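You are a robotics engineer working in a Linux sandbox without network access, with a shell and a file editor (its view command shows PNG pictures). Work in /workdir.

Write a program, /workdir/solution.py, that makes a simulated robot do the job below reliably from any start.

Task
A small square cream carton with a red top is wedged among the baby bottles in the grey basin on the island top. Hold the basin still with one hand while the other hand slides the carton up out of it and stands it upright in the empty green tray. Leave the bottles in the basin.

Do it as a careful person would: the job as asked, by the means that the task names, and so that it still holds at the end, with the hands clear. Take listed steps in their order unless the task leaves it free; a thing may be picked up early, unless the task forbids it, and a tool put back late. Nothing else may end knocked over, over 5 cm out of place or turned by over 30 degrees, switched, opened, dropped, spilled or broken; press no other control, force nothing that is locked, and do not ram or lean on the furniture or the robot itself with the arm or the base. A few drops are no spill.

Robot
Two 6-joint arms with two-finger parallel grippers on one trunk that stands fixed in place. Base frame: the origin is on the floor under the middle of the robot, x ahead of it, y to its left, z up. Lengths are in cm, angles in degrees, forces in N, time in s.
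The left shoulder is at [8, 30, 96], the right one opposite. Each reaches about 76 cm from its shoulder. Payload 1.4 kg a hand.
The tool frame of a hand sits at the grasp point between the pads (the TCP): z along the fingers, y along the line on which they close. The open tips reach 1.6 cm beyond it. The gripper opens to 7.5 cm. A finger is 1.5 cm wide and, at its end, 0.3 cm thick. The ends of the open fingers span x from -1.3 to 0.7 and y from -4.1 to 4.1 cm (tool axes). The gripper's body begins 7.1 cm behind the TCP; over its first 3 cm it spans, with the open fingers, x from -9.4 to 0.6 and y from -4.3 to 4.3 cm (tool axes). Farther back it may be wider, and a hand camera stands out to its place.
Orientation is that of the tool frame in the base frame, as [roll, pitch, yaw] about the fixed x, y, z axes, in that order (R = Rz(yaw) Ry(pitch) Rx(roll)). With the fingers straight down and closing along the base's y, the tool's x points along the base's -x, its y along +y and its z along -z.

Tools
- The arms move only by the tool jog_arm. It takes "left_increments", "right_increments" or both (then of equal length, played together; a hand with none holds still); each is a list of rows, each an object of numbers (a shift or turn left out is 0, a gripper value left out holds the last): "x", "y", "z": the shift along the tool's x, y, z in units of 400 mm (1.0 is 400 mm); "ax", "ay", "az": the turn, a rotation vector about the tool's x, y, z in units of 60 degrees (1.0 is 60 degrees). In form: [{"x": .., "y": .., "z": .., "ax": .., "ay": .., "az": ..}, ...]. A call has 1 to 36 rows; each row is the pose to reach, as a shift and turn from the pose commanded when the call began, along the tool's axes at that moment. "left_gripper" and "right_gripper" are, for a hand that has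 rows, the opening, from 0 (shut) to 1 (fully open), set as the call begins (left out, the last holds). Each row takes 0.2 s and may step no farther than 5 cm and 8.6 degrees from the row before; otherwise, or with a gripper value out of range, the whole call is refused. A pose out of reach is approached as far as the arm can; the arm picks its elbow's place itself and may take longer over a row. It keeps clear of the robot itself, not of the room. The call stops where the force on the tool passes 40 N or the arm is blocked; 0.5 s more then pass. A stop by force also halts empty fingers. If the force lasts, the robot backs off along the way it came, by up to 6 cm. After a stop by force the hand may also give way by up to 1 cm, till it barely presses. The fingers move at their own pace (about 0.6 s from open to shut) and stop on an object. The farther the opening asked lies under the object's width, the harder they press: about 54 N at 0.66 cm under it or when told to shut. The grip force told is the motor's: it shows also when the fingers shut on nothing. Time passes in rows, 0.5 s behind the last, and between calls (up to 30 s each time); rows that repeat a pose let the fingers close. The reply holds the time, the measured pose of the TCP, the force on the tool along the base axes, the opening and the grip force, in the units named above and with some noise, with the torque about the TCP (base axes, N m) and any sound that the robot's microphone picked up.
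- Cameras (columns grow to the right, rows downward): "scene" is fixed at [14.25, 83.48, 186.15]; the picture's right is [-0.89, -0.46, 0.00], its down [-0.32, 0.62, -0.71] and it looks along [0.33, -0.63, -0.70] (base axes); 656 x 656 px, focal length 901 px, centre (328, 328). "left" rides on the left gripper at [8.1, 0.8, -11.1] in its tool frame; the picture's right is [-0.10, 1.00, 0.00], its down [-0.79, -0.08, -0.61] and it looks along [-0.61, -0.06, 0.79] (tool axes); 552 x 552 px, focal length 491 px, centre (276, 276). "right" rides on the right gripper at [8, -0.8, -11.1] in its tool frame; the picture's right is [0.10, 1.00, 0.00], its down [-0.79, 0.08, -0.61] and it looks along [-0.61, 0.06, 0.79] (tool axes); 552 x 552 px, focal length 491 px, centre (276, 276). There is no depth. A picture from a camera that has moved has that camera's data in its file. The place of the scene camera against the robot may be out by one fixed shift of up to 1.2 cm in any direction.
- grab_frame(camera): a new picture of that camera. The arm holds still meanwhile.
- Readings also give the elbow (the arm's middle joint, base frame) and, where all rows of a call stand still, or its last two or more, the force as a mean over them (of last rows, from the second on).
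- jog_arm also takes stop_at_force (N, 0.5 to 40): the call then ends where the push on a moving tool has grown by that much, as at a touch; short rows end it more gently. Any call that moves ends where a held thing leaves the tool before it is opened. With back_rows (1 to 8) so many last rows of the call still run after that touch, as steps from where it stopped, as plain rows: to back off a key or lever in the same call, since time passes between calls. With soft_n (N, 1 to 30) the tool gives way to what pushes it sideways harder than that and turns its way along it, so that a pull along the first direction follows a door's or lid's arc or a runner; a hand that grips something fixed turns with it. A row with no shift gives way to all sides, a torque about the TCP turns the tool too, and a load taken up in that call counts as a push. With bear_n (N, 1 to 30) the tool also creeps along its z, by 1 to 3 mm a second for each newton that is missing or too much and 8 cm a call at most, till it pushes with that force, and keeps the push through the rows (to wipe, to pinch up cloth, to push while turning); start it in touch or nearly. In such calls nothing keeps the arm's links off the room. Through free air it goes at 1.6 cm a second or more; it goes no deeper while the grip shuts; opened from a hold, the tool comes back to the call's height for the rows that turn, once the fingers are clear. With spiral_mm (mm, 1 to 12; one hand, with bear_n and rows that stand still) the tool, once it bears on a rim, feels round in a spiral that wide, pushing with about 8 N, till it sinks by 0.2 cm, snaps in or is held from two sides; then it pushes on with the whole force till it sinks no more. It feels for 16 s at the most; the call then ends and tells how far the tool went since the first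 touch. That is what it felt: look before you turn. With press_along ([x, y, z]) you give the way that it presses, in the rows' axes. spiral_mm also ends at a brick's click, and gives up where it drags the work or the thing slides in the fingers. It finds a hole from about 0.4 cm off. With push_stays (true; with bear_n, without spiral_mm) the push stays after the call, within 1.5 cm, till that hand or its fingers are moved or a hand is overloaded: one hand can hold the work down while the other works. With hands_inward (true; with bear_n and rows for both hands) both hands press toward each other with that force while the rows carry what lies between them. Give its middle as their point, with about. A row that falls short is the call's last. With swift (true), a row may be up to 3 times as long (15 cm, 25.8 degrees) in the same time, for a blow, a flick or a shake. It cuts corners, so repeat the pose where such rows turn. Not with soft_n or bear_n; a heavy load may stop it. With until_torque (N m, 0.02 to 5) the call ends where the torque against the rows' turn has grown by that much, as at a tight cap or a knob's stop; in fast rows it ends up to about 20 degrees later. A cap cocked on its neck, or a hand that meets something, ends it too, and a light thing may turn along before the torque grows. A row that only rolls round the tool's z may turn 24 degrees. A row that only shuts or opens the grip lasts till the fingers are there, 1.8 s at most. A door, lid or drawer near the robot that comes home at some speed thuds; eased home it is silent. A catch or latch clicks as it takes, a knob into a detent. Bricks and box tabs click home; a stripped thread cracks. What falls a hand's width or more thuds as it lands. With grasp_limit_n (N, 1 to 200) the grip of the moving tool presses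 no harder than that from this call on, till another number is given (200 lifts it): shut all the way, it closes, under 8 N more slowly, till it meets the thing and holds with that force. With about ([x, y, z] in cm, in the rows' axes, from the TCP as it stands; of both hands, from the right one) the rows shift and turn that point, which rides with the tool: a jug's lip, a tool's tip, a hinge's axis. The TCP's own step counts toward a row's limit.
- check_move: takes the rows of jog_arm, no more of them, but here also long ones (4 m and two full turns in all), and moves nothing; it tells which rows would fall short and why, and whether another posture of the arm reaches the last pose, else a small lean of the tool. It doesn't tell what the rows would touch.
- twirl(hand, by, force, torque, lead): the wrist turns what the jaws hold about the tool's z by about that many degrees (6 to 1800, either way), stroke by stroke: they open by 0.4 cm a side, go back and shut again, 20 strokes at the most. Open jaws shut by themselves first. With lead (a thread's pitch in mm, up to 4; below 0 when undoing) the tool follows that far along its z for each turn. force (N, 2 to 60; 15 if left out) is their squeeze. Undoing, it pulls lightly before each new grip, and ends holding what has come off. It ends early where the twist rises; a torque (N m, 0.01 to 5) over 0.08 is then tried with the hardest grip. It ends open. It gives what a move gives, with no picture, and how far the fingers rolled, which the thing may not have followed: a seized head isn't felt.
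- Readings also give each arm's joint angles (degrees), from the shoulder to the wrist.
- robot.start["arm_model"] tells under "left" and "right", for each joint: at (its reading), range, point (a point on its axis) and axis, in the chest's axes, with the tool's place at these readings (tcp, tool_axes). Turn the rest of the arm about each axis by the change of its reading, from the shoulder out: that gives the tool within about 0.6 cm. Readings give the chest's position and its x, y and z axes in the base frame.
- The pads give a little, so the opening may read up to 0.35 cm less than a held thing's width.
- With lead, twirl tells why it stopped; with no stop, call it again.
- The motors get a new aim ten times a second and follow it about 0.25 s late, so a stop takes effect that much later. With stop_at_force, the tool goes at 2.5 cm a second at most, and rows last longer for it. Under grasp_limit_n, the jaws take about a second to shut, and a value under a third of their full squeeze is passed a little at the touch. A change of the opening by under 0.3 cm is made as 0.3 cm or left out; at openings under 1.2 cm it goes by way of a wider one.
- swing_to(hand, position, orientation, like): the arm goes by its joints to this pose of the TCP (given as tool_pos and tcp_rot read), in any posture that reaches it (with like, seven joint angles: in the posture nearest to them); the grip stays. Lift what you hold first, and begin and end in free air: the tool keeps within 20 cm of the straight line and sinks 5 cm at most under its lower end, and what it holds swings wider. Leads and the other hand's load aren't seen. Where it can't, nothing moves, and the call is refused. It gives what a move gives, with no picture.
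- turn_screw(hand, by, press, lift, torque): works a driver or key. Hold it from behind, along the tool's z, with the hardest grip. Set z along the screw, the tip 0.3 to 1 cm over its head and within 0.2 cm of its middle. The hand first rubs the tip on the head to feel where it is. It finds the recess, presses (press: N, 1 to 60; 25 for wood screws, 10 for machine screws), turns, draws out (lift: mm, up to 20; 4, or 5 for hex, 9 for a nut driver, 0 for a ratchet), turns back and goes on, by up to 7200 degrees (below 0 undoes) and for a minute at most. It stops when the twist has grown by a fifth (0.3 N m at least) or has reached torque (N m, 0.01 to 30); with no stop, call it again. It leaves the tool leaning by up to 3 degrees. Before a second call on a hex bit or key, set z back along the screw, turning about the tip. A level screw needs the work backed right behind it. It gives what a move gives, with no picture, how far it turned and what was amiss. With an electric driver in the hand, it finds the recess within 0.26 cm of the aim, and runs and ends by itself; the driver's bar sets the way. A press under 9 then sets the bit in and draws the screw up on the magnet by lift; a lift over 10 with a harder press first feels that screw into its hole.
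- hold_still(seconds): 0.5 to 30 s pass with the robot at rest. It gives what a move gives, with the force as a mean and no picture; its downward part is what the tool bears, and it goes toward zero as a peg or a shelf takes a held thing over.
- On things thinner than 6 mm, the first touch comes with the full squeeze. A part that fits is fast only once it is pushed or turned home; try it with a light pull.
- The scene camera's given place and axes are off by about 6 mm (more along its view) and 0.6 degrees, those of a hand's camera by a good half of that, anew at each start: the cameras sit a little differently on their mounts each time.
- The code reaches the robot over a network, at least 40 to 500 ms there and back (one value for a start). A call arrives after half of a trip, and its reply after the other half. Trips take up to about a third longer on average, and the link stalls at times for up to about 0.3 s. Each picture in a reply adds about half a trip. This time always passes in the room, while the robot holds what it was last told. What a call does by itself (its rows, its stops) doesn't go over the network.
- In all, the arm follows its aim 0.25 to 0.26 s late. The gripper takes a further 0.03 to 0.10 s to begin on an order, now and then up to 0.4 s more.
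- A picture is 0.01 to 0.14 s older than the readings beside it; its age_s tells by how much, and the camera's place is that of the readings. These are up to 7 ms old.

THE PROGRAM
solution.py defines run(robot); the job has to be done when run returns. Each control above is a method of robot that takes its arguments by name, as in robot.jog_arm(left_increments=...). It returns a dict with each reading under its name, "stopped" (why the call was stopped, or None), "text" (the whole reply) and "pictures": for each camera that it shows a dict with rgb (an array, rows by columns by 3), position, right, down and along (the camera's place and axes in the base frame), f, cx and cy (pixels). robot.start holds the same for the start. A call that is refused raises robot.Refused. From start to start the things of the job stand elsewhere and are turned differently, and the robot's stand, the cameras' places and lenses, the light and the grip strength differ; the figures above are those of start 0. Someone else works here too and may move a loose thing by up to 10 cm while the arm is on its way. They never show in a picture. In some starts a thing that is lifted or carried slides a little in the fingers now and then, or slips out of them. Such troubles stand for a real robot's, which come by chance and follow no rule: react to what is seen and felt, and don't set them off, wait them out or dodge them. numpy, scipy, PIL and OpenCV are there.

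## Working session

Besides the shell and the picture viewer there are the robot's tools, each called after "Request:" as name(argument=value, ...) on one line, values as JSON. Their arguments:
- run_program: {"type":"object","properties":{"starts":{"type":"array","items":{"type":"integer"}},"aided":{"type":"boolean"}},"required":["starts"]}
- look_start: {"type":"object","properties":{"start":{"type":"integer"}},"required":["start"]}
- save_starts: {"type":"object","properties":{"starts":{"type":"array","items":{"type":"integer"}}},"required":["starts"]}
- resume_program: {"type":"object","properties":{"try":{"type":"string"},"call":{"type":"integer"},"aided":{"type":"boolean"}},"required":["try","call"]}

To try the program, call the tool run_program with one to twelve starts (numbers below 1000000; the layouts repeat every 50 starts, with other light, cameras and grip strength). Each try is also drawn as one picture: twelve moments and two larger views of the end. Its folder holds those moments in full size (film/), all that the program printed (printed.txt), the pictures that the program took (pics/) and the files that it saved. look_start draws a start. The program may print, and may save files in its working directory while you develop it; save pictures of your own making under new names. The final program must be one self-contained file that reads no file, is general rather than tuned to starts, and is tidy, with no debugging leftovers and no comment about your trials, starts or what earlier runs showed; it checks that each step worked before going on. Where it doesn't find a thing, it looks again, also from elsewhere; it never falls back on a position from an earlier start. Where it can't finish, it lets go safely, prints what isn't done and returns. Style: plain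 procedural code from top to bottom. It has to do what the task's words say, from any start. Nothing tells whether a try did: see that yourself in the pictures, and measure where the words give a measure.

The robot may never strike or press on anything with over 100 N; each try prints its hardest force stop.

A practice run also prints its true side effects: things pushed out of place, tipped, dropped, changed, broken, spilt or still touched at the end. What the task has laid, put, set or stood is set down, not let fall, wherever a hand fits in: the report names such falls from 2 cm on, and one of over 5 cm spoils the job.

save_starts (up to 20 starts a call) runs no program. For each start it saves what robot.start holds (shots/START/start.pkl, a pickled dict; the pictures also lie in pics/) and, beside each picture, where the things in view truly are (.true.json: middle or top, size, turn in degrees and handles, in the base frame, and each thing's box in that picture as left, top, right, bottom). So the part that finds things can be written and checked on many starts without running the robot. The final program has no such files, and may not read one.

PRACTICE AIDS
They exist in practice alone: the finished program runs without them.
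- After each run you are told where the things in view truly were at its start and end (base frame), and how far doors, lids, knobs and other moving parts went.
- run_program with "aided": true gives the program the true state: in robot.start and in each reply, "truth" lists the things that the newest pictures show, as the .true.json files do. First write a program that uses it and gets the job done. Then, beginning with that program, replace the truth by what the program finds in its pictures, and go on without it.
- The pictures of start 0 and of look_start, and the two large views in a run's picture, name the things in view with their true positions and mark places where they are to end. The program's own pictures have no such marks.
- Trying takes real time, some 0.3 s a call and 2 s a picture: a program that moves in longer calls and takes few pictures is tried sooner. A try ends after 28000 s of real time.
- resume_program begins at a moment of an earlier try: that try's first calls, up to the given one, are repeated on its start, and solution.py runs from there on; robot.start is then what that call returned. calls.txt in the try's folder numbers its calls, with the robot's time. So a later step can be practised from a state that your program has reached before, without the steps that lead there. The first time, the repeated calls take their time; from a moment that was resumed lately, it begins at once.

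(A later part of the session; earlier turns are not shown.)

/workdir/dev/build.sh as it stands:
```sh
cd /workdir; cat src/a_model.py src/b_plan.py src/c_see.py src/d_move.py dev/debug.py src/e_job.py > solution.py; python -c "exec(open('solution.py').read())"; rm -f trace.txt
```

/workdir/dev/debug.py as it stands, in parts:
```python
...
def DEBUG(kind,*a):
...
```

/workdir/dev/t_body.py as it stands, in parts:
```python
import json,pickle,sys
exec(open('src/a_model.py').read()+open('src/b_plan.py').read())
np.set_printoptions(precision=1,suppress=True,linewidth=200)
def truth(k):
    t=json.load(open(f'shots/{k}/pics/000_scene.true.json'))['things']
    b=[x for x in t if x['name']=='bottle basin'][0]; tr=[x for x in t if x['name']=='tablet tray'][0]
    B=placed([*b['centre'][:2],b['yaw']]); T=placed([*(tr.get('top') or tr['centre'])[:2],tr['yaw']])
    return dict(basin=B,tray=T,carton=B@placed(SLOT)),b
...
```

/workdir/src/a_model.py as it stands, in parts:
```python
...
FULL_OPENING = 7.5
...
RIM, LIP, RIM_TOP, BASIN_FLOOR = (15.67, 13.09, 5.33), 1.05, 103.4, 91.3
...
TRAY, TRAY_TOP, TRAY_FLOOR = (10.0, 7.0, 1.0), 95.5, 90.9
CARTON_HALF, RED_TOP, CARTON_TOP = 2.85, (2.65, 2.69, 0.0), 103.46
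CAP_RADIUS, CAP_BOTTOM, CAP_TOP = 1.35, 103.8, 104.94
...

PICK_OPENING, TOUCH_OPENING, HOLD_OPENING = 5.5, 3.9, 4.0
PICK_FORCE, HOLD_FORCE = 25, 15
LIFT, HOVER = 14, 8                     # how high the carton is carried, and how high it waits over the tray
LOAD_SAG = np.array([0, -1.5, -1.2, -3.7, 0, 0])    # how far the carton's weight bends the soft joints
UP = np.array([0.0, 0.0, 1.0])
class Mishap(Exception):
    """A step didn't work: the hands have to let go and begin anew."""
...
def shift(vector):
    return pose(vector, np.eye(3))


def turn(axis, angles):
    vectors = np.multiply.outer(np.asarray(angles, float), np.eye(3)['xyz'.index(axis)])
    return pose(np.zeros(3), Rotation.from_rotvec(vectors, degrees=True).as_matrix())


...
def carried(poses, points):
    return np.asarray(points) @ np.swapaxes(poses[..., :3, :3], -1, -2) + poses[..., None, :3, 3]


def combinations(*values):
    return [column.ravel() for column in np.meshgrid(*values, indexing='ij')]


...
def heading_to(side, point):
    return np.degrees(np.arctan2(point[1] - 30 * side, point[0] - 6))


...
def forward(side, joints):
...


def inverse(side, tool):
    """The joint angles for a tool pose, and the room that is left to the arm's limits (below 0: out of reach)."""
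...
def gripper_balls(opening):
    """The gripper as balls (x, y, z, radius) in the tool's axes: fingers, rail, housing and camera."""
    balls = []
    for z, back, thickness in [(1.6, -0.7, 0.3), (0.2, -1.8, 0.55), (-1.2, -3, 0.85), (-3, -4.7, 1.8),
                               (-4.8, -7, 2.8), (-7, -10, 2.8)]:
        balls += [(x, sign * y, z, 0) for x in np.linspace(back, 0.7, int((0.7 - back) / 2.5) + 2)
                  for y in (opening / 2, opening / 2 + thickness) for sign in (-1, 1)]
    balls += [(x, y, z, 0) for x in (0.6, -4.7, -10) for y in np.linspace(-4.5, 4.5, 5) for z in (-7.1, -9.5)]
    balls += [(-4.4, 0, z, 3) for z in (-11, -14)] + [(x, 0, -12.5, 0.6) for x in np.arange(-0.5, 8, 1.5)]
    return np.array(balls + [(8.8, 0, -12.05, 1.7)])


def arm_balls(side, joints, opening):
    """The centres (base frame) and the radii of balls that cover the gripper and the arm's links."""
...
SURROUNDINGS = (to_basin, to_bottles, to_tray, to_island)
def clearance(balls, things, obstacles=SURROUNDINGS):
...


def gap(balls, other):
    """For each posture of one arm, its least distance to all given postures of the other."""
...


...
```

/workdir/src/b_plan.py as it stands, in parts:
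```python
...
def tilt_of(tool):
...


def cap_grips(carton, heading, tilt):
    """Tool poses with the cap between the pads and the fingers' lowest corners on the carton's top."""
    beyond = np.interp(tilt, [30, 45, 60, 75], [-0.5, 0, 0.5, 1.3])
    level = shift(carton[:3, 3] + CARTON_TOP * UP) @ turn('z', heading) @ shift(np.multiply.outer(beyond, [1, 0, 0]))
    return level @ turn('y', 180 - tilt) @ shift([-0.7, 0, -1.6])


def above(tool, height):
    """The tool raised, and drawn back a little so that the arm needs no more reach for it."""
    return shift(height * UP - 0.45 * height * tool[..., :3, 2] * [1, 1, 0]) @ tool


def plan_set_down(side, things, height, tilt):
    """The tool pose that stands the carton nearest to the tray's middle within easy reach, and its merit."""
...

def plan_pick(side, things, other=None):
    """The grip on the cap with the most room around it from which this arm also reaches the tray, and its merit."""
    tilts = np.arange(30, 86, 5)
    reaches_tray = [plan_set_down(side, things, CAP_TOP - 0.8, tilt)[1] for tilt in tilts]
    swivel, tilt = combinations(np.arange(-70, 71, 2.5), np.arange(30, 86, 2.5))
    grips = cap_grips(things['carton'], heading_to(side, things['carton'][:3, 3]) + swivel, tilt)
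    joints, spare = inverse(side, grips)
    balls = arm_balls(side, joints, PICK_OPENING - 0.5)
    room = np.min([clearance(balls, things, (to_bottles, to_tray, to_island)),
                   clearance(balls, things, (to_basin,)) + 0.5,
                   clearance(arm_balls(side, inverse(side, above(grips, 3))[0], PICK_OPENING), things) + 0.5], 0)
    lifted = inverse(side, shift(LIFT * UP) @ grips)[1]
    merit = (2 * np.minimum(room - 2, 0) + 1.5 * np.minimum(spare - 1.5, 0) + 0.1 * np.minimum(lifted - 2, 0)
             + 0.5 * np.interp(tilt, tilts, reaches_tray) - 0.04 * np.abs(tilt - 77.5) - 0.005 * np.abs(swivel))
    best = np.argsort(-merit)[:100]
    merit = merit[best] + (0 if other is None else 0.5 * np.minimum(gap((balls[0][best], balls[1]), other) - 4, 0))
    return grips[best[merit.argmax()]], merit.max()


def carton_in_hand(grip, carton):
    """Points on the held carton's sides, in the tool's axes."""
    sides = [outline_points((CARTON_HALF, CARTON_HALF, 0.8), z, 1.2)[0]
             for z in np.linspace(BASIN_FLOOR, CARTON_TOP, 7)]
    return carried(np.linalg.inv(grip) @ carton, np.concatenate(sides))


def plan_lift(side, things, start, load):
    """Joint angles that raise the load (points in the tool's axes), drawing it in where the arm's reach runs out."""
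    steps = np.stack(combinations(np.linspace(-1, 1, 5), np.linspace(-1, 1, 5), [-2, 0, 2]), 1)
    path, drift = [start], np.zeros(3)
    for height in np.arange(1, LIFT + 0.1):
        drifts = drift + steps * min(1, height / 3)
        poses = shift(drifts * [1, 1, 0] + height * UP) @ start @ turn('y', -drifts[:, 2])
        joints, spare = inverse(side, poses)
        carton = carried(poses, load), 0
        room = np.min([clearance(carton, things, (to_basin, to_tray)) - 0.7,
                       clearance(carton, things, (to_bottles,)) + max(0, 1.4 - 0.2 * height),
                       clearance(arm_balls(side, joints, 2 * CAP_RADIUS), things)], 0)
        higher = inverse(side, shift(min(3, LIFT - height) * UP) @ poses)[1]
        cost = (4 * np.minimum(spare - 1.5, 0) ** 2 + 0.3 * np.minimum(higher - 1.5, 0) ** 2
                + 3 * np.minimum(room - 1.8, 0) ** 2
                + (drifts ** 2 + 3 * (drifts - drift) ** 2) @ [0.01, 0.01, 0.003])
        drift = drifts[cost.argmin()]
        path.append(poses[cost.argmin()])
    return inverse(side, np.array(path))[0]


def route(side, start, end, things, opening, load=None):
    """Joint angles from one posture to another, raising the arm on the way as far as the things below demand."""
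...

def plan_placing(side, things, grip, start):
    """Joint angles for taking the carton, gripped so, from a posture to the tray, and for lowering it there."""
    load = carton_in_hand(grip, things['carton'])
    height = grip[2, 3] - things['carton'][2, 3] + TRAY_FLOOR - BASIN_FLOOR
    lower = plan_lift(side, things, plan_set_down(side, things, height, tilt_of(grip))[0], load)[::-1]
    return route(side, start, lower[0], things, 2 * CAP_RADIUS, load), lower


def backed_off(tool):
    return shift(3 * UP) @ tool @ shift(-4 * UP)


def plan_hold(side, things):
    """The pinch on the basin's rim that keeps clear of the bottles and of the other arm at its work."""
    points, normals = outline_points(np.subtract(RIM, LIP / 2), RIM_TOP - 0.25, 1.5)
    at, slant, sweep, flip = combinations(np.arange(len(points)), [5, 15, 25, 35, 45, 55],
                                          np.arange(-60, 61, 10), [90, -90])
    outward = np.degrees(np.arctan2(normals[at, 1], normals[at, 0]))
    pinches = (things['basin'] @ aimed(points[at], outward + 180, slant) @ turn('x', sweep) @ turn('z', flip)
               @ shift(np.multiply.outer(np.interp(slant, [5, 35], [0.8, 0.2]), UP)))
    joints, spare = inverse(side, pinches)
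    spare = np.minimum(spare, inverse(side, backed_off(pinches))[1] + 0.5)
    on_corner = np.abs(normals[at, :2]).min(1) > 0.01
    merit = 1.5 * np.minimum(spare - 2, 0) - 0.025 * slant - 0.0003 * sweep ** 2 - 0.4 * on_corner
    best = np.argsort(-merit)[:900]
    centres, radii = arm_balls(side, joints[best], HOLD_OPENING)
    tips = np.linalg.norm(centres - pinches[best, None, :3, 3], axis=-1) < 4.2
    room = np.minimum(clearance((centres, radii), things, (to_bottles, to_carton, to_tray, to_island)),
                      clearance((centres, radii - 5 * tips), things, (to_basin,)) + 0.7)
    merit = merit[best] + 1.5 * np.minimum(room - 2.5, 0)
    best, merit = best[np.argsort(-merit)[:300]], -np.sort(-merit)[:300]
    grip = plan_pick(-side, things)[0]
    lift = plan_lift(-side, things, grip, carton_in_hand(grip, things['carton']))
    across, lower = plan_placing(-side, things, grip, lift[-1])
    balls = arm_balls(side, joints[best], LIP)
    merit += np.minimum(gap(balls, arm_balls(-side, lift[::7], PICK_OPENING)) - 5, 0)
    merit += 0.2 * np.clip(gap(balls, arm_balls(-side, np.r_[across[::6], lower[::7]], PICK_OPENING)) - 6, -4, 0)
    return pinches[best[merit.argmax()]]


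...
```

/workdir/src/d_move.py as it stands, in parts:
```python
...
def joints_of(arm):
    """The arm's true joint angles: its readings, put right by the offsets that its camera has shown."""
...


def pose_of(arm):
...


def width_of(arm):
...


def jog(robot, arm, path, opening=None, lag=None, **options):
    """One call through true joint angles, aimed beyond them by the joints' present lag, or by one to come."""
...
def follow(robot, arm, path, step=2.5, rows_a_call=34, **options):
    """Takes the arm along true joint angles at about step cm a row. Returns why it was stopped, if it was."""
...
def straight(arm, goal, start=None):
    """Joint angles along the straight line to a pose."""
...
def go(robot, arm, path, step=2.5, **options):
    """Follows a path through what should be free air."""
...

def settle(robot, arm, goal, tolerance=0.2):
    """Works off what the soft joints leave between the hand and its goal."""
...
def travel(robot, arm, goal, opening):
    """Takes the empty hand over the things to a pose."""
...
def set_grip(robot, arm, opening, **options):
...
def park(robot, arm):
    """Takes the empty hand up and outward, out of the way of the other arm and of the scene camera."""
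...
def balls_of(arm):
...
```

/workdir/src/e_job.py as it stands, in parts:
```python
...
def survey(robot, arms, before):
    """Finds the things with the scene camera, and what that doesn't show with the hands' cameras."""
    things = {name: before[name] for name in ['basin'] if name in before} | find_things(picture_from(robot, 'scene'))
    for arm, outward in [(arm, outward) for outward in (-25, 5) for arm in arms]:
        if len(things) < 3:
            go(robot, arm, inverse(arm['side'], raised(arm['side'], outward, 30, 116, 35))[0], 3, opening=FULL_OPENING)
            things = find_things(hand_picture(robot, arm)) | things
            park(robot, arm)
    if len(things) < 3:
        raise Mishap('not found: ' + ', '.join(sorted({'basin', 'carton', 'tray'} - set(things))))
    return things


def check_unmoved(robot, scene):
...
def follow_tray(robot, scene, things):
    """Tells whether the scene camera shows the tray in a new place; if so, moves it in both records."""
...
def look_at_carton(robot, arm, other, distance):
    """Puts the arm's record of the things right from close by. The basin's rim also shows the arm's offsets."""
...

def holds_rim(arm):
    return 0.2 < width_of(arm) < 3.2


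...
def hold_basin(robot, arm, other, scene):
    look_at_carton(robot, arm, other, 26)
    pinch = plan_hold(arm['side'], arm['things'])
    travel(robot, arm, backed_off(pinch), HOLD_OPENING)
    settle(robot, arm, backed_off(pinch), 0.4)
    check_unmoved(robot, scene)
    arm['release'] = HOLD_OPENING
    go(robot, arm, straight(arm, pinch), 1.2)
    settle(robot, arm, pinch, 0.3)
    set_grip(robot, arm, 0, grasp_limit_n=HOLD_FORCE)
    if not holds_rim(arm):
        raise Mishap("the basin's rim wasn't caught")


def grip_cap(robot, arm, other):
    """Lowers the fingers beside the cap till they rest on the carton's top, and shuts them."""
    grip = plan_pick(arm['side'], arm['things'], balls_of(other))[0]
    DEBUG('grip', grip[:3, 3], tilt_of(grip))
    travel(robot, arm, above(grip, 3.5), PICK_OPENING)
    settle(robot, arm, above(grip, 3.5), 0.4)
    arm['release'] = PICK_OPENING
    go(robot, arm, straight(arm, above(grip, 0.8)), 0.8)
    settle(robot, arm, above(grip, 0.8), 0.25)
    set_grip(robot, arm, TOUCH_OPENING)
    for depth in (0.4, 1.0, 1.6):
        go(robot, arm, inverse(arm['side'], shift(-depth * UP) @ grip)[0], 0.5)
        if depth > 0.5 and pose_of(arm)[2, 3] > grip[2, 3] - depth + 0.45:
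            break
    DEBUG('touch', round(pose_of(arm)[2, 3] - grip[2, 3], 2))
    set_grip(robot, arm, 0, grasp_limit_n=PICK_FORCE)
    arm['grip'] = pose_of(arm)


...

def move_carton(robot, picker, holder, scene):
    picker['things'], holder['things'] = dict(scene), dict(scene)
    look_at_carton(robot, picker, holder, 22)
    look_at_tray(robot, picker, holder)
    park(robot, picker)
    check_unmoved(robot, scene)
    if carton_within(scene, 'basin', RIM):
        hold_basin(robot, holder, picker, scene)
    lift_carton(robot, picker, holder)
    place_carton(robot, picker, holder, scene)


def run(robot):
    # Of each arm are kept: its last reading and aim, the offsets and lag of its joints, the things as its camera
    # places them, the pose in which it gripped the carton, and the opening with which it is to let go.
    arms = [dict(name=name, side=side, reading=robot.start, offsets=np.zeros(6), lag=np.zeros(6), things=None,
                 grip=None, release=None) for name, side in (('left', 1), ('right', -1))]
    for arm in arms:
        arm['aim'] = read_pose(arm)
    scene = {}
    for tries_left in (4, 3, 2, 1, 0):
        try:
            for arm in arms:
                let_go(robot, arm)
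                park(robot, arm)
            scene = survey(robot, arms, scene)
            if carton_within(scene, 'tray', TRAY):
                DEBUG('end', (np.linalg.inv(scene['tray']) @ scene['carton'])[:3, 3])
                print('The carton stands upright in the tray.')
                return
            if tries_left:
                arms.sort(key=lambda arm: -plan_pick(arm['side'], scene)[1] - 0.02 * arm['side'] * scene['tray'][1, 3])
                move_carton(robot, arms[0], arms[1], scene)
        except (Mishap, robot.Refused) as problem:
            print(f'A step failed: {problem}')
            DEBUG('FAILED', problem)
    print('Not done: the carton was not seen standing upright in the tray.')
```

```bash
cd /workdir && export OMP_NUM_THREADS=1 && mkdir -p dev/v2 && cp src/* dev/v2/ && python - <<'E'
def sub(path, old, new):
    s=open(path).read(); assert old in s, (path, old); open(path,'w').write(s.replace(old,new))
def between(path, a, b, new):
    s=open(path).read(); i=s.index(a); j=s.index(b,i+1) if b else len(s); open(path,'w').write(s[:i]+new+s[j:])
between('src/a_model.py','PICK_OPENING,','LIFT,','''# The ways to grip: how far the fingers open, about how wide the held part is, and the squeeze in N.
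BY_BODY = dict(opening=7.5, width=5.7, force=21)
BY_CAP = dict(opening=5.5, width=2.7, force=25)
BY_RIM = dict(opening=4.0, width=1.0, force=15)
''')
sub('src/a_model.py','''    balls += [(x, y, z, 0) for x in (0.6''','''    balls += [(0.7, sign * opening / 2, z, 0) for z in (-2.1, -3.9, -5.5, -6.2, -7.9, -8.7) for sign in (-1, 1)]
    balls += [(x, y, z, 0) for x in (0.6''')
between('src/b_plan.py','def cap_grips','def above','''def finger_poses(carton, heading, tilt, ahead, depth):
    """Tool poses with the fingers' lowest corners so far beyond the carton's middle and so deep below its top."""
    corners = turn('z', heading) @ shift(np.stack([ahead, 0 * ahead, -depth], -1))
    return shift(carton[:3, 3] + CARTON_TOP * UP) @ corners @ turn('y', 180 - tilt) @ shift([-0.7, 0, -1.6])


def grips_by(way, side, carton):
    """The tool poses for one way of gripping the carton, with their tilts, their depths and how well they hold."""
    toward = heading_to(side, carton[:3, 3])
    if way is BY_CAP:
        swivel, tilt, depth = combinations(np.arange(-70, 71, 2.5), np.arange(30, 86, 2.5), [0])
        ahead = np.interp(tilt, [30, 45, 60, 75], [-0.5, 0, 0.5, 1.3])
        merit = -0.04 * np.abs(tilt - 77.5)
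    else:
        face, skew, tilt, ahead, depth = combinations([0, -90], [-4, 0, 4], np.arange(45, 83, 2.5),
                                                      [0.5, 1, 1.5, 2], [2, 2.5, 3, 3.5])
        swivel = (np.degrees(np.arctan2(carton[1, 0], carton[0, 0])) - toward) % 90 + face + skew
        merit = 0.9 * depth - 0.3 * np.abs(ahead - 1.5) - 0.08 * np.abs(skew)
    return finger_poses(carton, toward + swivel, tilt, ahead, depth), tilt, depth, merit - 0.005 * np.abs(swivel)


''')
between('src/b_plan.py','def plan_pick','def carton_in_hand','''def plan_pick(side, things, ways=(BY_BODY, BY_CAP), other=None):
    """The surest grip on the carton that has room around it and from which this arm also reaches the tray."""
    grips = []
    for way in ways:
        poses, tilt, depth, merit = grips_by(way, side, things['carton'])
        tilts = np.arange(tilt.min(), tilt.max() + 5, 5)
        reaches_tray = [plan_set_down(side, things, CARTON_TOP + 0.7 - depth.mean(), each)[1] for each in tilts]
        joints, spare = inverse(side, poses)
        centres, radii = arm_balls(side, joints, way['opening'] - 0.3)
        balls = centres, radii - 0.9 * (radii == 0)    # the fingers may come closer to things than the rest
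        before = arm_balls(side, inverse(side, above(poses, depth + 3))[0], way['opening'])
        room = np.min([clearance(balls, things, (to_bottles, to_tray, to_island)),
                       clearance(balls, things, (to_basin,)) + 0.5, clearance(before, things) + 0.5], 0)
        lifted = inverse(side, shift(LIFT * UP) @ poses)[1]
        merit += (2 * np.minimum(room - 2, 0) + 1.5 * np.minimum(spare - 1.5, 0) + 0.1 * np.minimum(lifted - 2, 0)
                  + 0.5 * np.interp(tilt, tilts, reaches_tray))
        best = np.argsort(-merit)[:100]
        if other is not None:
            merit[best] += 0.5 * np.minimum(gap((centres[best], radii), other) - 4, 0)
        i = best[merit[best].argmax()]
        grips.append(dict(way, pose=poses[i], depth=depth[i], merit=merit[i]))
    return max(grips, key=lambda grip: grip['merit'])


''')
sub('src/b_plan.py','''    return shift(height * UP - 0.45 * height * tool[..., :3, 2] * [1, 1, 0]) @ tool''',
 '''    return shift(np.asarray(height)[..., None] * (UP - 0.45 * tool[..., :3, 2] * [1, 1, 0])) @ tool''')
sub('src/b_plan.py','np.linalg.inv(grip) @ carton','''np.linalg.inv(grip['pose']) @ carton''')
sub('src/b_plan.py','''def plan_lift(side, things, start, load):
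    """Joint angles that raise the load (points in the tool's axes), drawing it in where the arm's reach runs out."""
''','''def plan_lift(side, things, grip, start):
    """Joint angles that raise the gripped carton from a tool pose, drawing it in where the arm's reach runs out."""
    load = carton_in_hand(grip, things['carton'])
''')
sub('src/b_plan.py',"clearance(arm_balls(side, joints, 2 * CAP_RADIUS), things)], 0)","clearance(arm_balls(side, joints, grip['width']), things)], 0)")
between('src/b_plan.py','def plan_placing','def backed_off','''def plan_across(side, things, grip, start, end):
    return route(side, start, end, things, grip['width'], carton_in_hand(grip, things['carton']))


def plan_placing(side, things, grip, start):
    """Joint angles for taking the gripped carton from a posture to the tray, and for lowering it there."""
    height = grip['pose'][2, 3] - things['carton'][2, 3] + TRAY_FLOOR - BASIN_FLOOR
    lower = plan_lift(side, things, grip, plan_set_down(side, things, height, tilt_of(grip['pose']))[0])[::-1]
    return plan_across(side, things, grip, start, lower[0]), lower


''')
sub('src/b_plan.py','HOLD_OPENING',"BY_RIM['opening']")
sub('src/b_plan.py','''    grip = plan_pick(-side, things)[0]
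    lift = plan_lift(-side, things, grip, carton_in_hand(grip, things['carton']))
''','''    grip = plan_pick(-side, things)
    lift = plan_lift(-side, things, grip, grip['pose'])
''')
sub('src/b_plan.py','PICK_OPENING','FULL_OPENING')
sub('src/b_plan.py',"arm_balls(side, joints[best], LIP)","arm_balls(side, joints[best], BY_RIM['width'])")
between('src/e_job.py','def holds_rim','def move_carton','''def holds_carton(arm):
    return arm['grip'] is not None and 2.2 < width_of(arm) < 6.3


def hold_basin(robot, arm, other, scene):
    look_at_carton(robot, arm, other, 26)
    pinch = plan_hold(arm['side'], arm['things'])
    travel(robot, arm, backed_off(pinch), BY_RIM['opening'])
    settle(robot, arm, backed_off(pinch), 0.4)
    check_unmoved(robot, scene)
    arm['release'] = BY_RIM['opening']
    go(robot, arm, straight(arm, pinch), 1.2)
    settle(robot, arm, pinch, 0.3)
    set_grip(robot, arm, 0, grasp_limit_n=BY_RIM['force'])
    if not 0.2 < width_of(arm) < 3.2:
        raise Mishap("the basin's rim wasn't caught")


def grip_carton(robot, arm, grip):
    """Lowers the fingers around the carton's body, or beside its cap till they rest on its top, and shuts them."""
    goal, depth = grip['pose'], grip['depth']
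    DEBUG('grip', depth, round(tilt_of(goal)), round(grip['merit'], 1))
    travel(robot, arm, above(goal, depth + 3.5), grip['opening'])
    settle(robot, arm, above(goal, depth + 3.5), 0.4)
    arm['release'] = grip['opening']
    go(robot, arm, straight(arm, above(goal, depth + 0.8)), 0.8)
    settle(robot, arm, above(goal, depth + 0.8), 0.25)
    if depth:
        go(robot, arm, straight(arm, goal), 0.7)
    else:
        set_grip(robot, arm, grip['width'] + 1.2)
        for push in (0.4, 1.0, 1.6):
            go(robot, arm, inverse(arm['side'], shift(-push * UP) @ goal)[0], 0.5)
            if push > 0.5 and pose_of(arm)[2, 3] > goal[2, 3] - push + 0.45:
                break
    DEBUG('touch', round(pose_of(arm)[2, 3] - goal[2, 3], 2))
    if pose_of(arm)[2, 3] < goal[2, 3] + 1:
        set_grip(robot, arm, 0, grasp_limit_n=grip['force'])
        arm['grip'] = dict(grip, pose=pose_of(arm))


def lift_carton(robot, arm, other):
    """Grips the carton and slides it up clear of its neighbours, anew if it is missed or slips."""
    side, things, ways = arm['side'], arm['things'], (BY_BODY, BY_CAP)
    for _ in range(6):
        look_at_carton(robot, arm, other, 20)
        grip_carton(robot, arm, plan_pick(side, things, ways, balls_of(other)))
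        if holds_carton(arm):
            lift = plan_lift(side, things, arm['grip'], pose_of(arm))
            stopped = jog(robot, arm, np.linspace(lift[0], lift[1], 6), lag=LOAD_SAG)
            if stopped or follow(robot, arm, lift[2:], 1.5, rows_a_call=7):
                set_grip(robot, arm, 0)
                if holds_carton(arm):
                    raise Mishap("the carton doesn't come up")
        else:
            ways = (BY_CAP,)
        if holds_carton(arm):
            return
        print('The carton is not in the hand; gripping it again.')
        let_go(robot, arm)
    raise Mishap("the carton can't be kept in the hand")


def set_down(robot, arm, path):
    """Lowers the carton along a path till it bears its own weight. False if it meets something well before the end."""
    end = forward(arm['side'], path[-1])
    if len(path) > 3:
        go(robot, arm, path[:-2], 1.2)
        if pose_of(arm)[2, 3] > end[2, 3] + 3.8:
            return False
    goal = inverse(arm['side'], shift(-0.3 * UP) @ end)[0]
    go(robot, arm, goal, 0.7)
    jog(robot, arm, np.array([goal] * 8), lag=np.zeros(6))
    DEBUG('down', round(pose_of(arm)[2, 3] - end[2, 3], 2))
    return True


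def place_carton(robot, arm, other, scene):
    """Takes the carton over the tray, wherever that is by then, and stands it there."""
    side, things, lower = arm['side'], arm['things'], None
    for _ in range(6):
        if not holds_carton(arm):
            raise Mishap('the carton has left the hand')
        if follow_tray(robot, scene, things) or lower is None:
            across, lower = plan_placing(side, things, arm['grip'], joints_of(arm))
            if gap(balls_of(other), arm_balls(side, np.r_[across[::3], lower[::3]], FULL_OPENING))[0] < 3:
                let_go(robot, other)
                park(robot, other)
            go(robot, arm, np.r_[across, lower[:-HOVER]], 2, rows_a_call=14)
        elif set_down(robot, arm, lower[-HOVER:]):
            things['carton'] = pose_of(arm) @ np.linalg.inv(arm['grip']['pose']) @ things['carton']
            arm['grip'] = None
            return
        else:
            jog(robot, arm, np.linspace(joints_of(arm), lower[-HOVER - 1], 12), lag=LOAD_SAG)
    raise Mishap("the carton can't be set down in the tray")


def put_back(robot, arm):
    """Returns the carton to where it was gripped."""
    side, things, grip = arm['side'], arm['things'], arm['grip']
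    lift = plan_lift(side, things, grip, grip['pose'])
    away = np.linalg.norm((forward(side, lift) - pose_of(arm))[:, :3, 3], axis=1)
    if away.min() > 3:
        go(robot, arm, plan_across(side, things, grip, joints_of(arm), lift[-1]), 2, rows_a_call=14)
    set_down(robot, arm, lift[-1 if away.min() > 3 else away.argmin()::-1])


def let_go(robot, arm):
    """Opens the hand and draws it back from what it was at; a carton that it still carries is first put back."""
    if holds_carton(arm):
        put_back(robot, arm)
    arm['grip'] = None
    if arm['release']:
        set_grip(robot, arm, arm['release'])
        if width_of(arm) < arm['release'] - 1:
            raise Mishap(f"the {arm['name']} hand didn't open")
        arm['release'] = None
        go(robot, arm, straight(arm, backed_off(pose_of(arm))), 1.5)


''')
sub('src/e_job.py',"-plan_pick(arm['side'], scene)[1] - 0.02","-plan_pick(arm['side'], scene)['merit'] - 0.02")
sub('src/e_job.py',"the pose in which it gripped the carton","its grip on the carton")
E
sh dev/build.sh; cat > dev/t_plan2.py <<'E'
import sys,time
__name__='x'; exec(open('dev/t_body.py').read())
def hd(T): return np.degrees(np.arctan2(T[1,2],T[0,2]))
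for k in map(int,sys.argv[1:]):
    things,b=truth(k); t0=time.time()
    P={s:plan_pick(s,things) for s in (1,-1)}; s=max(P,key=lambda s:P[s]['merit']+0.02*s*things['tray'][1,3])
    pin=plan_hold(-s,things); hb=arm_balls(-s,inverse(-s,pin)[0][None],1)
    g=plan_pick(s,things,other=hb); q,sp=inverse(s,g['pose']); C,R=arm_balls(s,q,g['opening'])
    lift=plan_lift(s,things,g,g['pose']); ac,lo=plan_placing(s,things,g,lift[-1]); load=carton_in_hand(g,things['carton'])
    L=forward(s,lift); end=(np.linalg.inv(things['tray'])@forward(s,lo[-1])@np.linalg.inv(g['pose'])@things['carton'])[:2,3]
    print(k,int(b['yaw']),'s',s,f"m{P[1]['merit']:.1f}/{P[-1]['merit']:.1f} d{g['depth']} t{tilt_of(g['pose']):.0f} h{hd(g['pose']):.0f} sp{sp:.1f}",
      f"fing{clearance((C[R==0],0),things):.1f} rest{clearance((C[R>0],R[R>0]),things):.1f} gap{gap(hb,arm_balls(s,lift[::3],7.5))[0]:.1f}/{gap(hb,arm_balls(s,np.r_[ac[::3],lo[::3]],7.5))[0]:.1f}",
      f"lift{clearance((carried(L,load),0),things,(to_basin,)).min():.1f} dt{tilt_of(L[-1])-tilt_of(L[0]):.0f} low{clearance((carried(forward(s,lo),load),0),things,(to_basin,to_tray)).min():.1f}/{clearance(arm_balls(s,lo,7.5),things).min():.1f} sp{inverse(s,forward(s,lo[-1]))[1]:.1f}",end,f'{time.time()-t0:.0f}s')
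E
(python dev/t_plan2.py 0 14 33 4 7 13 21 30 34 5 2 6 8 9 18 > /tmp/a.txt &  python dev/t_plan2.py 1 3 12 16 19 23 28 31 35 38 22 24 25 29 39 > /tmp/b.txt; wait); cat /tmp/a.txt /tmp/b.txt
```

```text
0 180 s 1 m2.0/-6.9 d3.5 t75 h-0 sp12.7 fing0.0 rest2.0 gap0.8/-6.5 lift2.2 dt-2 low3.6/2.7 sp7.8 [-1.1 -0. ] 3s
14 180 s 1 m2.0/-1.4 d3.5 t78 h0 sp12.0 fing-0.1 rest1.7 gap1.2/-5.0 lift2.2 dt-3 low3.3/2.4 sp2.5 [-1.1 -0. ] 3s
33 180 s 1 m2.0/-1.0 d3.5 t78 h0 sp11.8 fing-0.1 rest1.7 gap1.2/-5.0 lift2.2 dt-3 low3.7/2.4 sp6.3 [-0.  -0.1] 3s
4 180 s -1 m1.9/1.8 d3.5 t78 h0 sp9.3 fing-0.1 rest1.7 gap7.6/9.7 lift2.2 dt-3 low3.4/2.4 sp4.8 [ 2.1 -0. ] 3s
7 180 s -1 m1.9/1.8 d3.5 t78 h0 sp9.5 fing-0.1 rest1.7 gap7.6/9.7 lift2.2 dt-3 low3.3/2.4 sp4.7 [2.1 0. ] 3s
13 180 s -1 m1.9/1.8 d3.5 t78 h0 sp9.1 fing-0.1 rest1.7 gap7.6/9.5 lift2.2 dt-3 low3.0/2.4 sp6.0 [3.1 0.1] 3s
21 180 s -1 m1.9/1.8 d3.5 t78 h0 sp9.2 fing-0.1 rest1.7 gap7.6/9.7 lift2.2 dt-3 low3.1/2.4 sp8.2 [-0.  -0.1] 3s
30 180 s -1 m1.9/1.8 d3.5 t78 h-0 sp9.1 fing-0.1 rest1.7 gap7.6/9.5 lift2.2 dt-3 low3.0/2.4 sp4.7 [-3.1  0.1] 3s
34 180 s -1 m1.9/1.9 d3.5 t78 h0 sp9.6 fing-0.1 rest1.7 gap7.6/9.7 lift2.2 dt-3 low3.5/2.4 sp6.3 [ 2.1 -0. ] 3s
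5 -45 s 1 m-2.8/-7.6 d0 t72 h-27 sp7.2 fing0.9 rest1.0 gap6.4/10.3 lift2.2 dt2 low2.5/3.1 sp2.1 [2.9 0.1] 3s
2 -135 s -1 m-2.1/2.0 d3.5 t78 h45 sp15.3 fing-0.1 rest1.7 gap7.7/9.3 lift2.2 dt-3 low3.7/2.4 sp15.6 [-1.1  0. ] 3s
6 -135 s -1 m-5.4/1.8 d3.5 t78 h45 sp6.2 fing-0.1 rest1.7 gap7.7/9.2 lift2.2 dt1 low3.4/2.4 sp7.0 [2.1 0. ] 3s
8 -135 s -1 m0.5/2.0 d3.5 t78 h45 sp10.1 fing-0.1 rest1.7 gap8.0/9.6 lift2.2 dt-3 low3.8/2.4 sp13.9 [1.1 0. ] 3s
9 -135 s -1 m0.1/2.0 d3.5 t78 h45 sp12.4 fing-0.1 rest1.7 gap7.6/9.5 lift2.2 dt-3 low3.7/2.4 sp15.0 [-1.1 -0. ] 3s
18 -135 s -1 m-7.8/2.0 d3.5 t78 h45 sp14.5 fing-0.1 rest1.7 gap7.7/9.4 lift2.2 dt-3 low3.1/2.4 sp12.6 [-0.  -0.1] 3s
1 0 s 1 m1.2/-9.6 d3.5 t80 h-90 sp3.5 fing-0.1 rest1.0 gap10.3/10.2 lift2.2 dt3 low3.2/1.8 sp8.1 [0. 0.] 3s
3 0 s 1 m0.0/-3.6 d3.5 t80 h-86 sp1.2 fing-0.0 rest1.0 gap9.0/8.5 lift2.2 dt5 low3.3/1.8 sp14.2 [-1.  0.] 3s
12 0 s 1 m-1.8/-9.1 d0 t78 h-52 sp1.2 fing1.5 rest1.2 gap6.7/7.9 lift2.2 dt6 low3.7/3.1 sp8.6 [-0.1  0.1] 3s
16 0 s 1 m-1.3/-7.2 d0 t78 h-54 sp1.2 fing1.5 rest1.5 gap7.1/7.8 lift2.2 dt6 low3.1/2.5 sp10.4 [0.1 0. ] 3s
19 0 s 1 m-0.9/-6.9 d0 t75 h-55 sp2.5 fing1.8 rest1.7 gap7.9/8.7 lift2.2 dt6 low3.5/2.6 sp13.3 [1. 0.] 3s
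23 0 s 1 m-1.8/-14.5 d0 t78 h-55 sp1.0 fing1.5 rest1.6 gap7.3/7.9 lift2.2 dt6 low2.4/4.8 sp2.7 [0.  0.1] 3s
28 0 s 1 m-0.8/-9.0 d0 t78 h-55 sp2.1 fing1.5 rest1.6 gap8.2/8.6 lift2.2 dt6 low3.1/2.5 sp9.9 [-0.1 -0. ] 3s
31 0 s 1 m-0.7/-11.4 d0 t78 h-55 sp2.3 fing1.5 rest1.6 gap5.6/8.3 lift2.2 dt5 low3.7/3.1 sp7.2 [ 2.9 -0.1] 3s
35 0 s 1 m-0.9/-6.4 d0 t75 h-54 sp2.8 fing1.7 rest1.6 gap7.7/8.4 lift2.2 dt5 low3.0/2.9 sp13.5 [-0.1  0. ] 3s
38 0 s 1 m-0.9/-4.1 d0 t78 h-54 sp1.5 fing1.5 rest1.5 gap6.9/8.2 lift2.2 dt6 low3.1/2.6 sp15.3 [0.1 0. ] 3s
22 -135 s -1 m-1.0/2.1 d3.5 t78 h45 sp13.5 fing-0.1 rest1.7 gap8.0/9.6 lift2.2 dt-3 low3.7/2.4 sp13.2 [0.  0.1] 3s
24 -135 s -1 m-6.8/2.0 d3.5 t75 h45 sp15.2 fing0.0 rest2.0 gap7.6/9.6 lift2.2 dt-2 low3.0/2.5 sp9.8 [-0.1  0.1] 3s
25 -135 s -1 m-3.1/2.0 d3.5 t78 h45 sp15.8 fing-0.1 rest1.7 gap7.7/9.3 lift2.2 dt-3 low3.1/2.4 sp8.1 [0.  0.1] 3s
29 -135 s -1 m1.6/2.0 d3.5 t78 h45 sp10.1 fing-0.1 rest1.7 gap7.7/9.3 lift2.2 dt-3 low3.1/2.4 sp14.7 [-3.1  0. ] 3s
39 -135 s -1 m-1.9/2.0 d3.5 t78 h45 sp13.6 fing-0.1 rest1.7 gap7.7/9.4 lift2.2 dt-3 low3.4/2.4 sp15.3 [-2.1  0. ] 3s
```

```bash
cd /workdir && export OMP_NUM_THREADS=1 && python - <<'E'
def between(path, a, b, new):
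    s=open(path).read(); i=s.index(a); j=s.index(b,i+1) if b else len(s); open(path,'w').write(s[:i]+new+s[j:])
between('src/b_plan.py',"        centres, radii = arm_balls(side, joints, way['opening'] - 0.3)","        best = np.argsort(-merit)[:100]",'''        centres, radii = arm_balls(side, joints, way['opening'] - 0.3)
        apart = np.min([distance(centres, things) for distance in SURROUNDINGS], 0) - radii
        before = arm_balls(side, inverse(side, above(poses, depth + 3))[0], way['opening'])
        room = np.minimum((apart + 0.9 * (radii == 0)).min(1), clearance(before, things) + 0.5)
        lifted = inverse(side, shift(LIFT * UP) @ poses)[1]
        merit += (2 * np.minimum(room - 1.8, 0) - 10 * (apart.min(1) < 0.55) + 1.5 * np.minimum(spare - 1.5, 0)
                  + 0.1 * np.minimum(lifted - 2, 0) + 0.5 * np.interp(tilt, tilts, reaches_tray))
''')
E
sh dev/build.sh; (python dev/t_plan2.py 0 14 33 4 7 13 21 30 34 5 2 6 8 9 18 > /tmp/a.txt &  python dev/t_plan2.py 1 3 12 16 19 23 28 31 22 24 25 29 39 > /tmp/b.txt; wait); cat /tmp/a.txt /tmp/b.txt
```

```text
0 180 s 1 m1.3/-17.5 d2.5 t60 h-0 sp7.2 fing0.7 rest5.2 gap1.0/-5.2 lift2.2 dt5 low2.5/5.7 sp2.9 [-1.5  0.1] 3s
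14 180 s 1 m0.3/-2.0 d0 t78 h-5 sp11.1 fing1.4 rest4.1 gap2.1/-5.1 lift2.2 dt0 low2.5/5.1 sp3.3 [-2.9  0. ] 3s
33 180 s 1 m0.6/-1.3 d0 t78 h-11 sp11.2 fing1.0 rest3.9 gap2.2/-5.2 lift2.2 dt2 low3.5/5.2 sp5.1 [0.  0.1] 3s
4 180 s -1 m1.6/1.0 d2.5 t60 h4 sp5.2 fing0.8 rest4.8 gap7.9/12.7 lift2.2 dt6 low3.3/4.5 sp10.7 [-0.  0.] 3s
7 180 s -1 m1.6/1.1 d2.5 t57 h90 sp1.6 fing1.0 rest3.7 gap13.4/15.3 lift2.2 dt18 low3.2/5.0 sp11.3 [0.5 0.2] 3s
13 180 s 1 m1.6/1.0 d2.5 t60 h4 sp13.2 fing0.8 rest4.8 gap4.7/-1.8 lift2.2 dt0 low3.0/3.9 sp9.1 [-0.  0.] 3s
21 180 s -1 m1.6/1.0 d2.5 t60 h4 sp4.9 fing0.8 rest4.8 gap7.9/11.8 lift2.2 dt8 low3.0/4.3 sp13.0 [0. 0.] 3s
30 180 s -1 m1.6/0.9 d2.5 t60 h4 sp4.4 fing0.8 rest4.8 gap7.9/12.7 lift2.2 dt8 low3.0/4.0 sp10.4 [ 0. -0.] 3s
34 180 s -1 m1.2/1.1 d2.5 t57 h90 sp1.6 fing1.0 rest3.7 gap13.4/15.3 lift2.2 dt18 low3.4/5.2 sp13.1 [ 0.5 -0.1] 3s
5 -45 s 1 m-2.4/-7.2 d0 t72 h-27 sp7.2 fing0.9 rest1.0 gap6.4/10.3 lift2.2 dt2 low2.5/3.1 sp2.1 [2.9 0.1] 3s
2 -135 s -1 m-2.2/1.5 d2.5 t60 h45 sp8.9 fing0.7 rest5.2 gap7.7/10.4 lift2.2 dt1 low3.7/4.9 sp7.8 [ 0.5 -0. ] 3s
6 -135 s -1 m-6.4/0.5 d2.0 t65 h45 sp1.6 fing0.6 rest4.8 gap7.7/10.1 lift2.2 dt12 low2.7/6.1 sp3.1 [ 2.9 -0. ] 3s
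8 -135 s -1 m-1.3/1.1 d2.5 t60 h45 sp3.9 fing0.7 rest5.2 gap7.7/11.4 lift2.2 dt9 low3.7/4.9 sp6.2 [-0.5 -0. ] 3s
9 -135 s -1 m-1.3/1.2 d2.5 t60 h45 sp6.1 fing0.7 rest5.2 gap7.7/10.0 lift2.2 dt5 low3.7/4.9 sp7.2 [0.5 0. ] 3s
18 -135 s -1 m-7.5/1.6 d2.5 t60 h49 sp12.2 fing0.8 rest4.8 gap7.8/11.2 lift2.2 dt1 low3.0/4.5 sp6.4 [0. 0.] 3s
1 0 s 1 m-0.2/-10.4 d0 t78 h-57 sp8.6 fing1.5 rest1.8 gap7.5/11.0 lift2.2 dt0 low3.0/3.9 sp6.2 [-0.  -0.1] 3s
3 0 s 1 m-0.5/-3.2 d0 t78 h-57 sp5.4 fing1.5 rest1.8 gap8.7/9.2 lift2.2 dt4 low3.0/3.0 sp15.0 [-0.9 -0. ] 3s
12 0 s 1 m-2.2/-9.5 d0 t78 h-55 sp0.9 fing1.5 rest1.6 gap7.2/7.8 lift2.2 dt6 low3.7/3.1 sp8.6 [-0.1  0.1] 3s
16 0 s 1 m-1.8/-8.4 d0 t78 h-54 sp1.2 fing1.5 rest1.5 gap7.1/7.8 lift2.2 dt6 low3.1/2.5 sp10.4 [0.1 0. ] 3s
19 0 s 1 m-1.0/-8.3 d0 t75 h-57 sp2.1 fing1.8 rest2.0 gap7.8/8.3 lift2.2 dt6 low3.4/2.6 sp13.3 [1. 0.] 3s
23 0 s 1 m-2.2/-14.9 d0 t78 h-55 sp1.0 fing1.5 rest1.6 gap7.3/7.9 lift2.2 dt6 low2.4/4.8 sp2.7 [0.  0.1] 3s
28 0 s 1 m-0.8/-9.9 d0 t78 h-58 sp1.8 fing1.5 rest1.8 gap8.2/8.2 lift2.2 dt6 low3.2/2.5 sp9.9 [-0.1 -0. ] 3s
31 0 s 1 m-0.8/-11.3 d0 t78 h-58 sp2.0 fing1.5 rest1.8 gap6.2/9.1 lift2.2 dt6 low3.6/3.1 sp7.2 [ 2.9 -0.1] 3s
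22 -135 s -1 m-0.8/1.7 d2.5 t60 h49 sp13.6 fing0.8 rest4.8 gap7.8/11.4 lift2.2 dt1 low3.7/7.3 sp14.0 [-0. -0.] 3s
24 -135 s -1 m-6.4/1.6 d2.5 t60 h49 sp12.0 fing0.8 rest4.8 gap7.8/11.2 lift2.2 dt1 low2.6/5.2 sp3.9 [ 0. -0.] 3s
25 -135 s -1 m-3.5/1.5 d2.5 t60 h45 sp9.5 fing0.7 rest5.2 gap7.7/10.2 lift2.2 dt1 low2.4/5.9 sp2.8 [ 2.7 -0.5] 3s
29 -135 s -1 m-0.0/1.1 d2.5 t60 h45 sp3.9 fing0.7 rest5.2 gap7.8/10.4 lift2.2 dt9 low2.9/4.0 sp9.9 [ 0.5 -0.3] 3s
39 -135 s -1 m-1.5/1.7 d2.5 t60 h49 sp13.4 fing0.8 rest4.8 gap7.8/11.2 lift2.2 dt1 low3.3/4.5 sp8.6 [ 0. -0.] 3s
```

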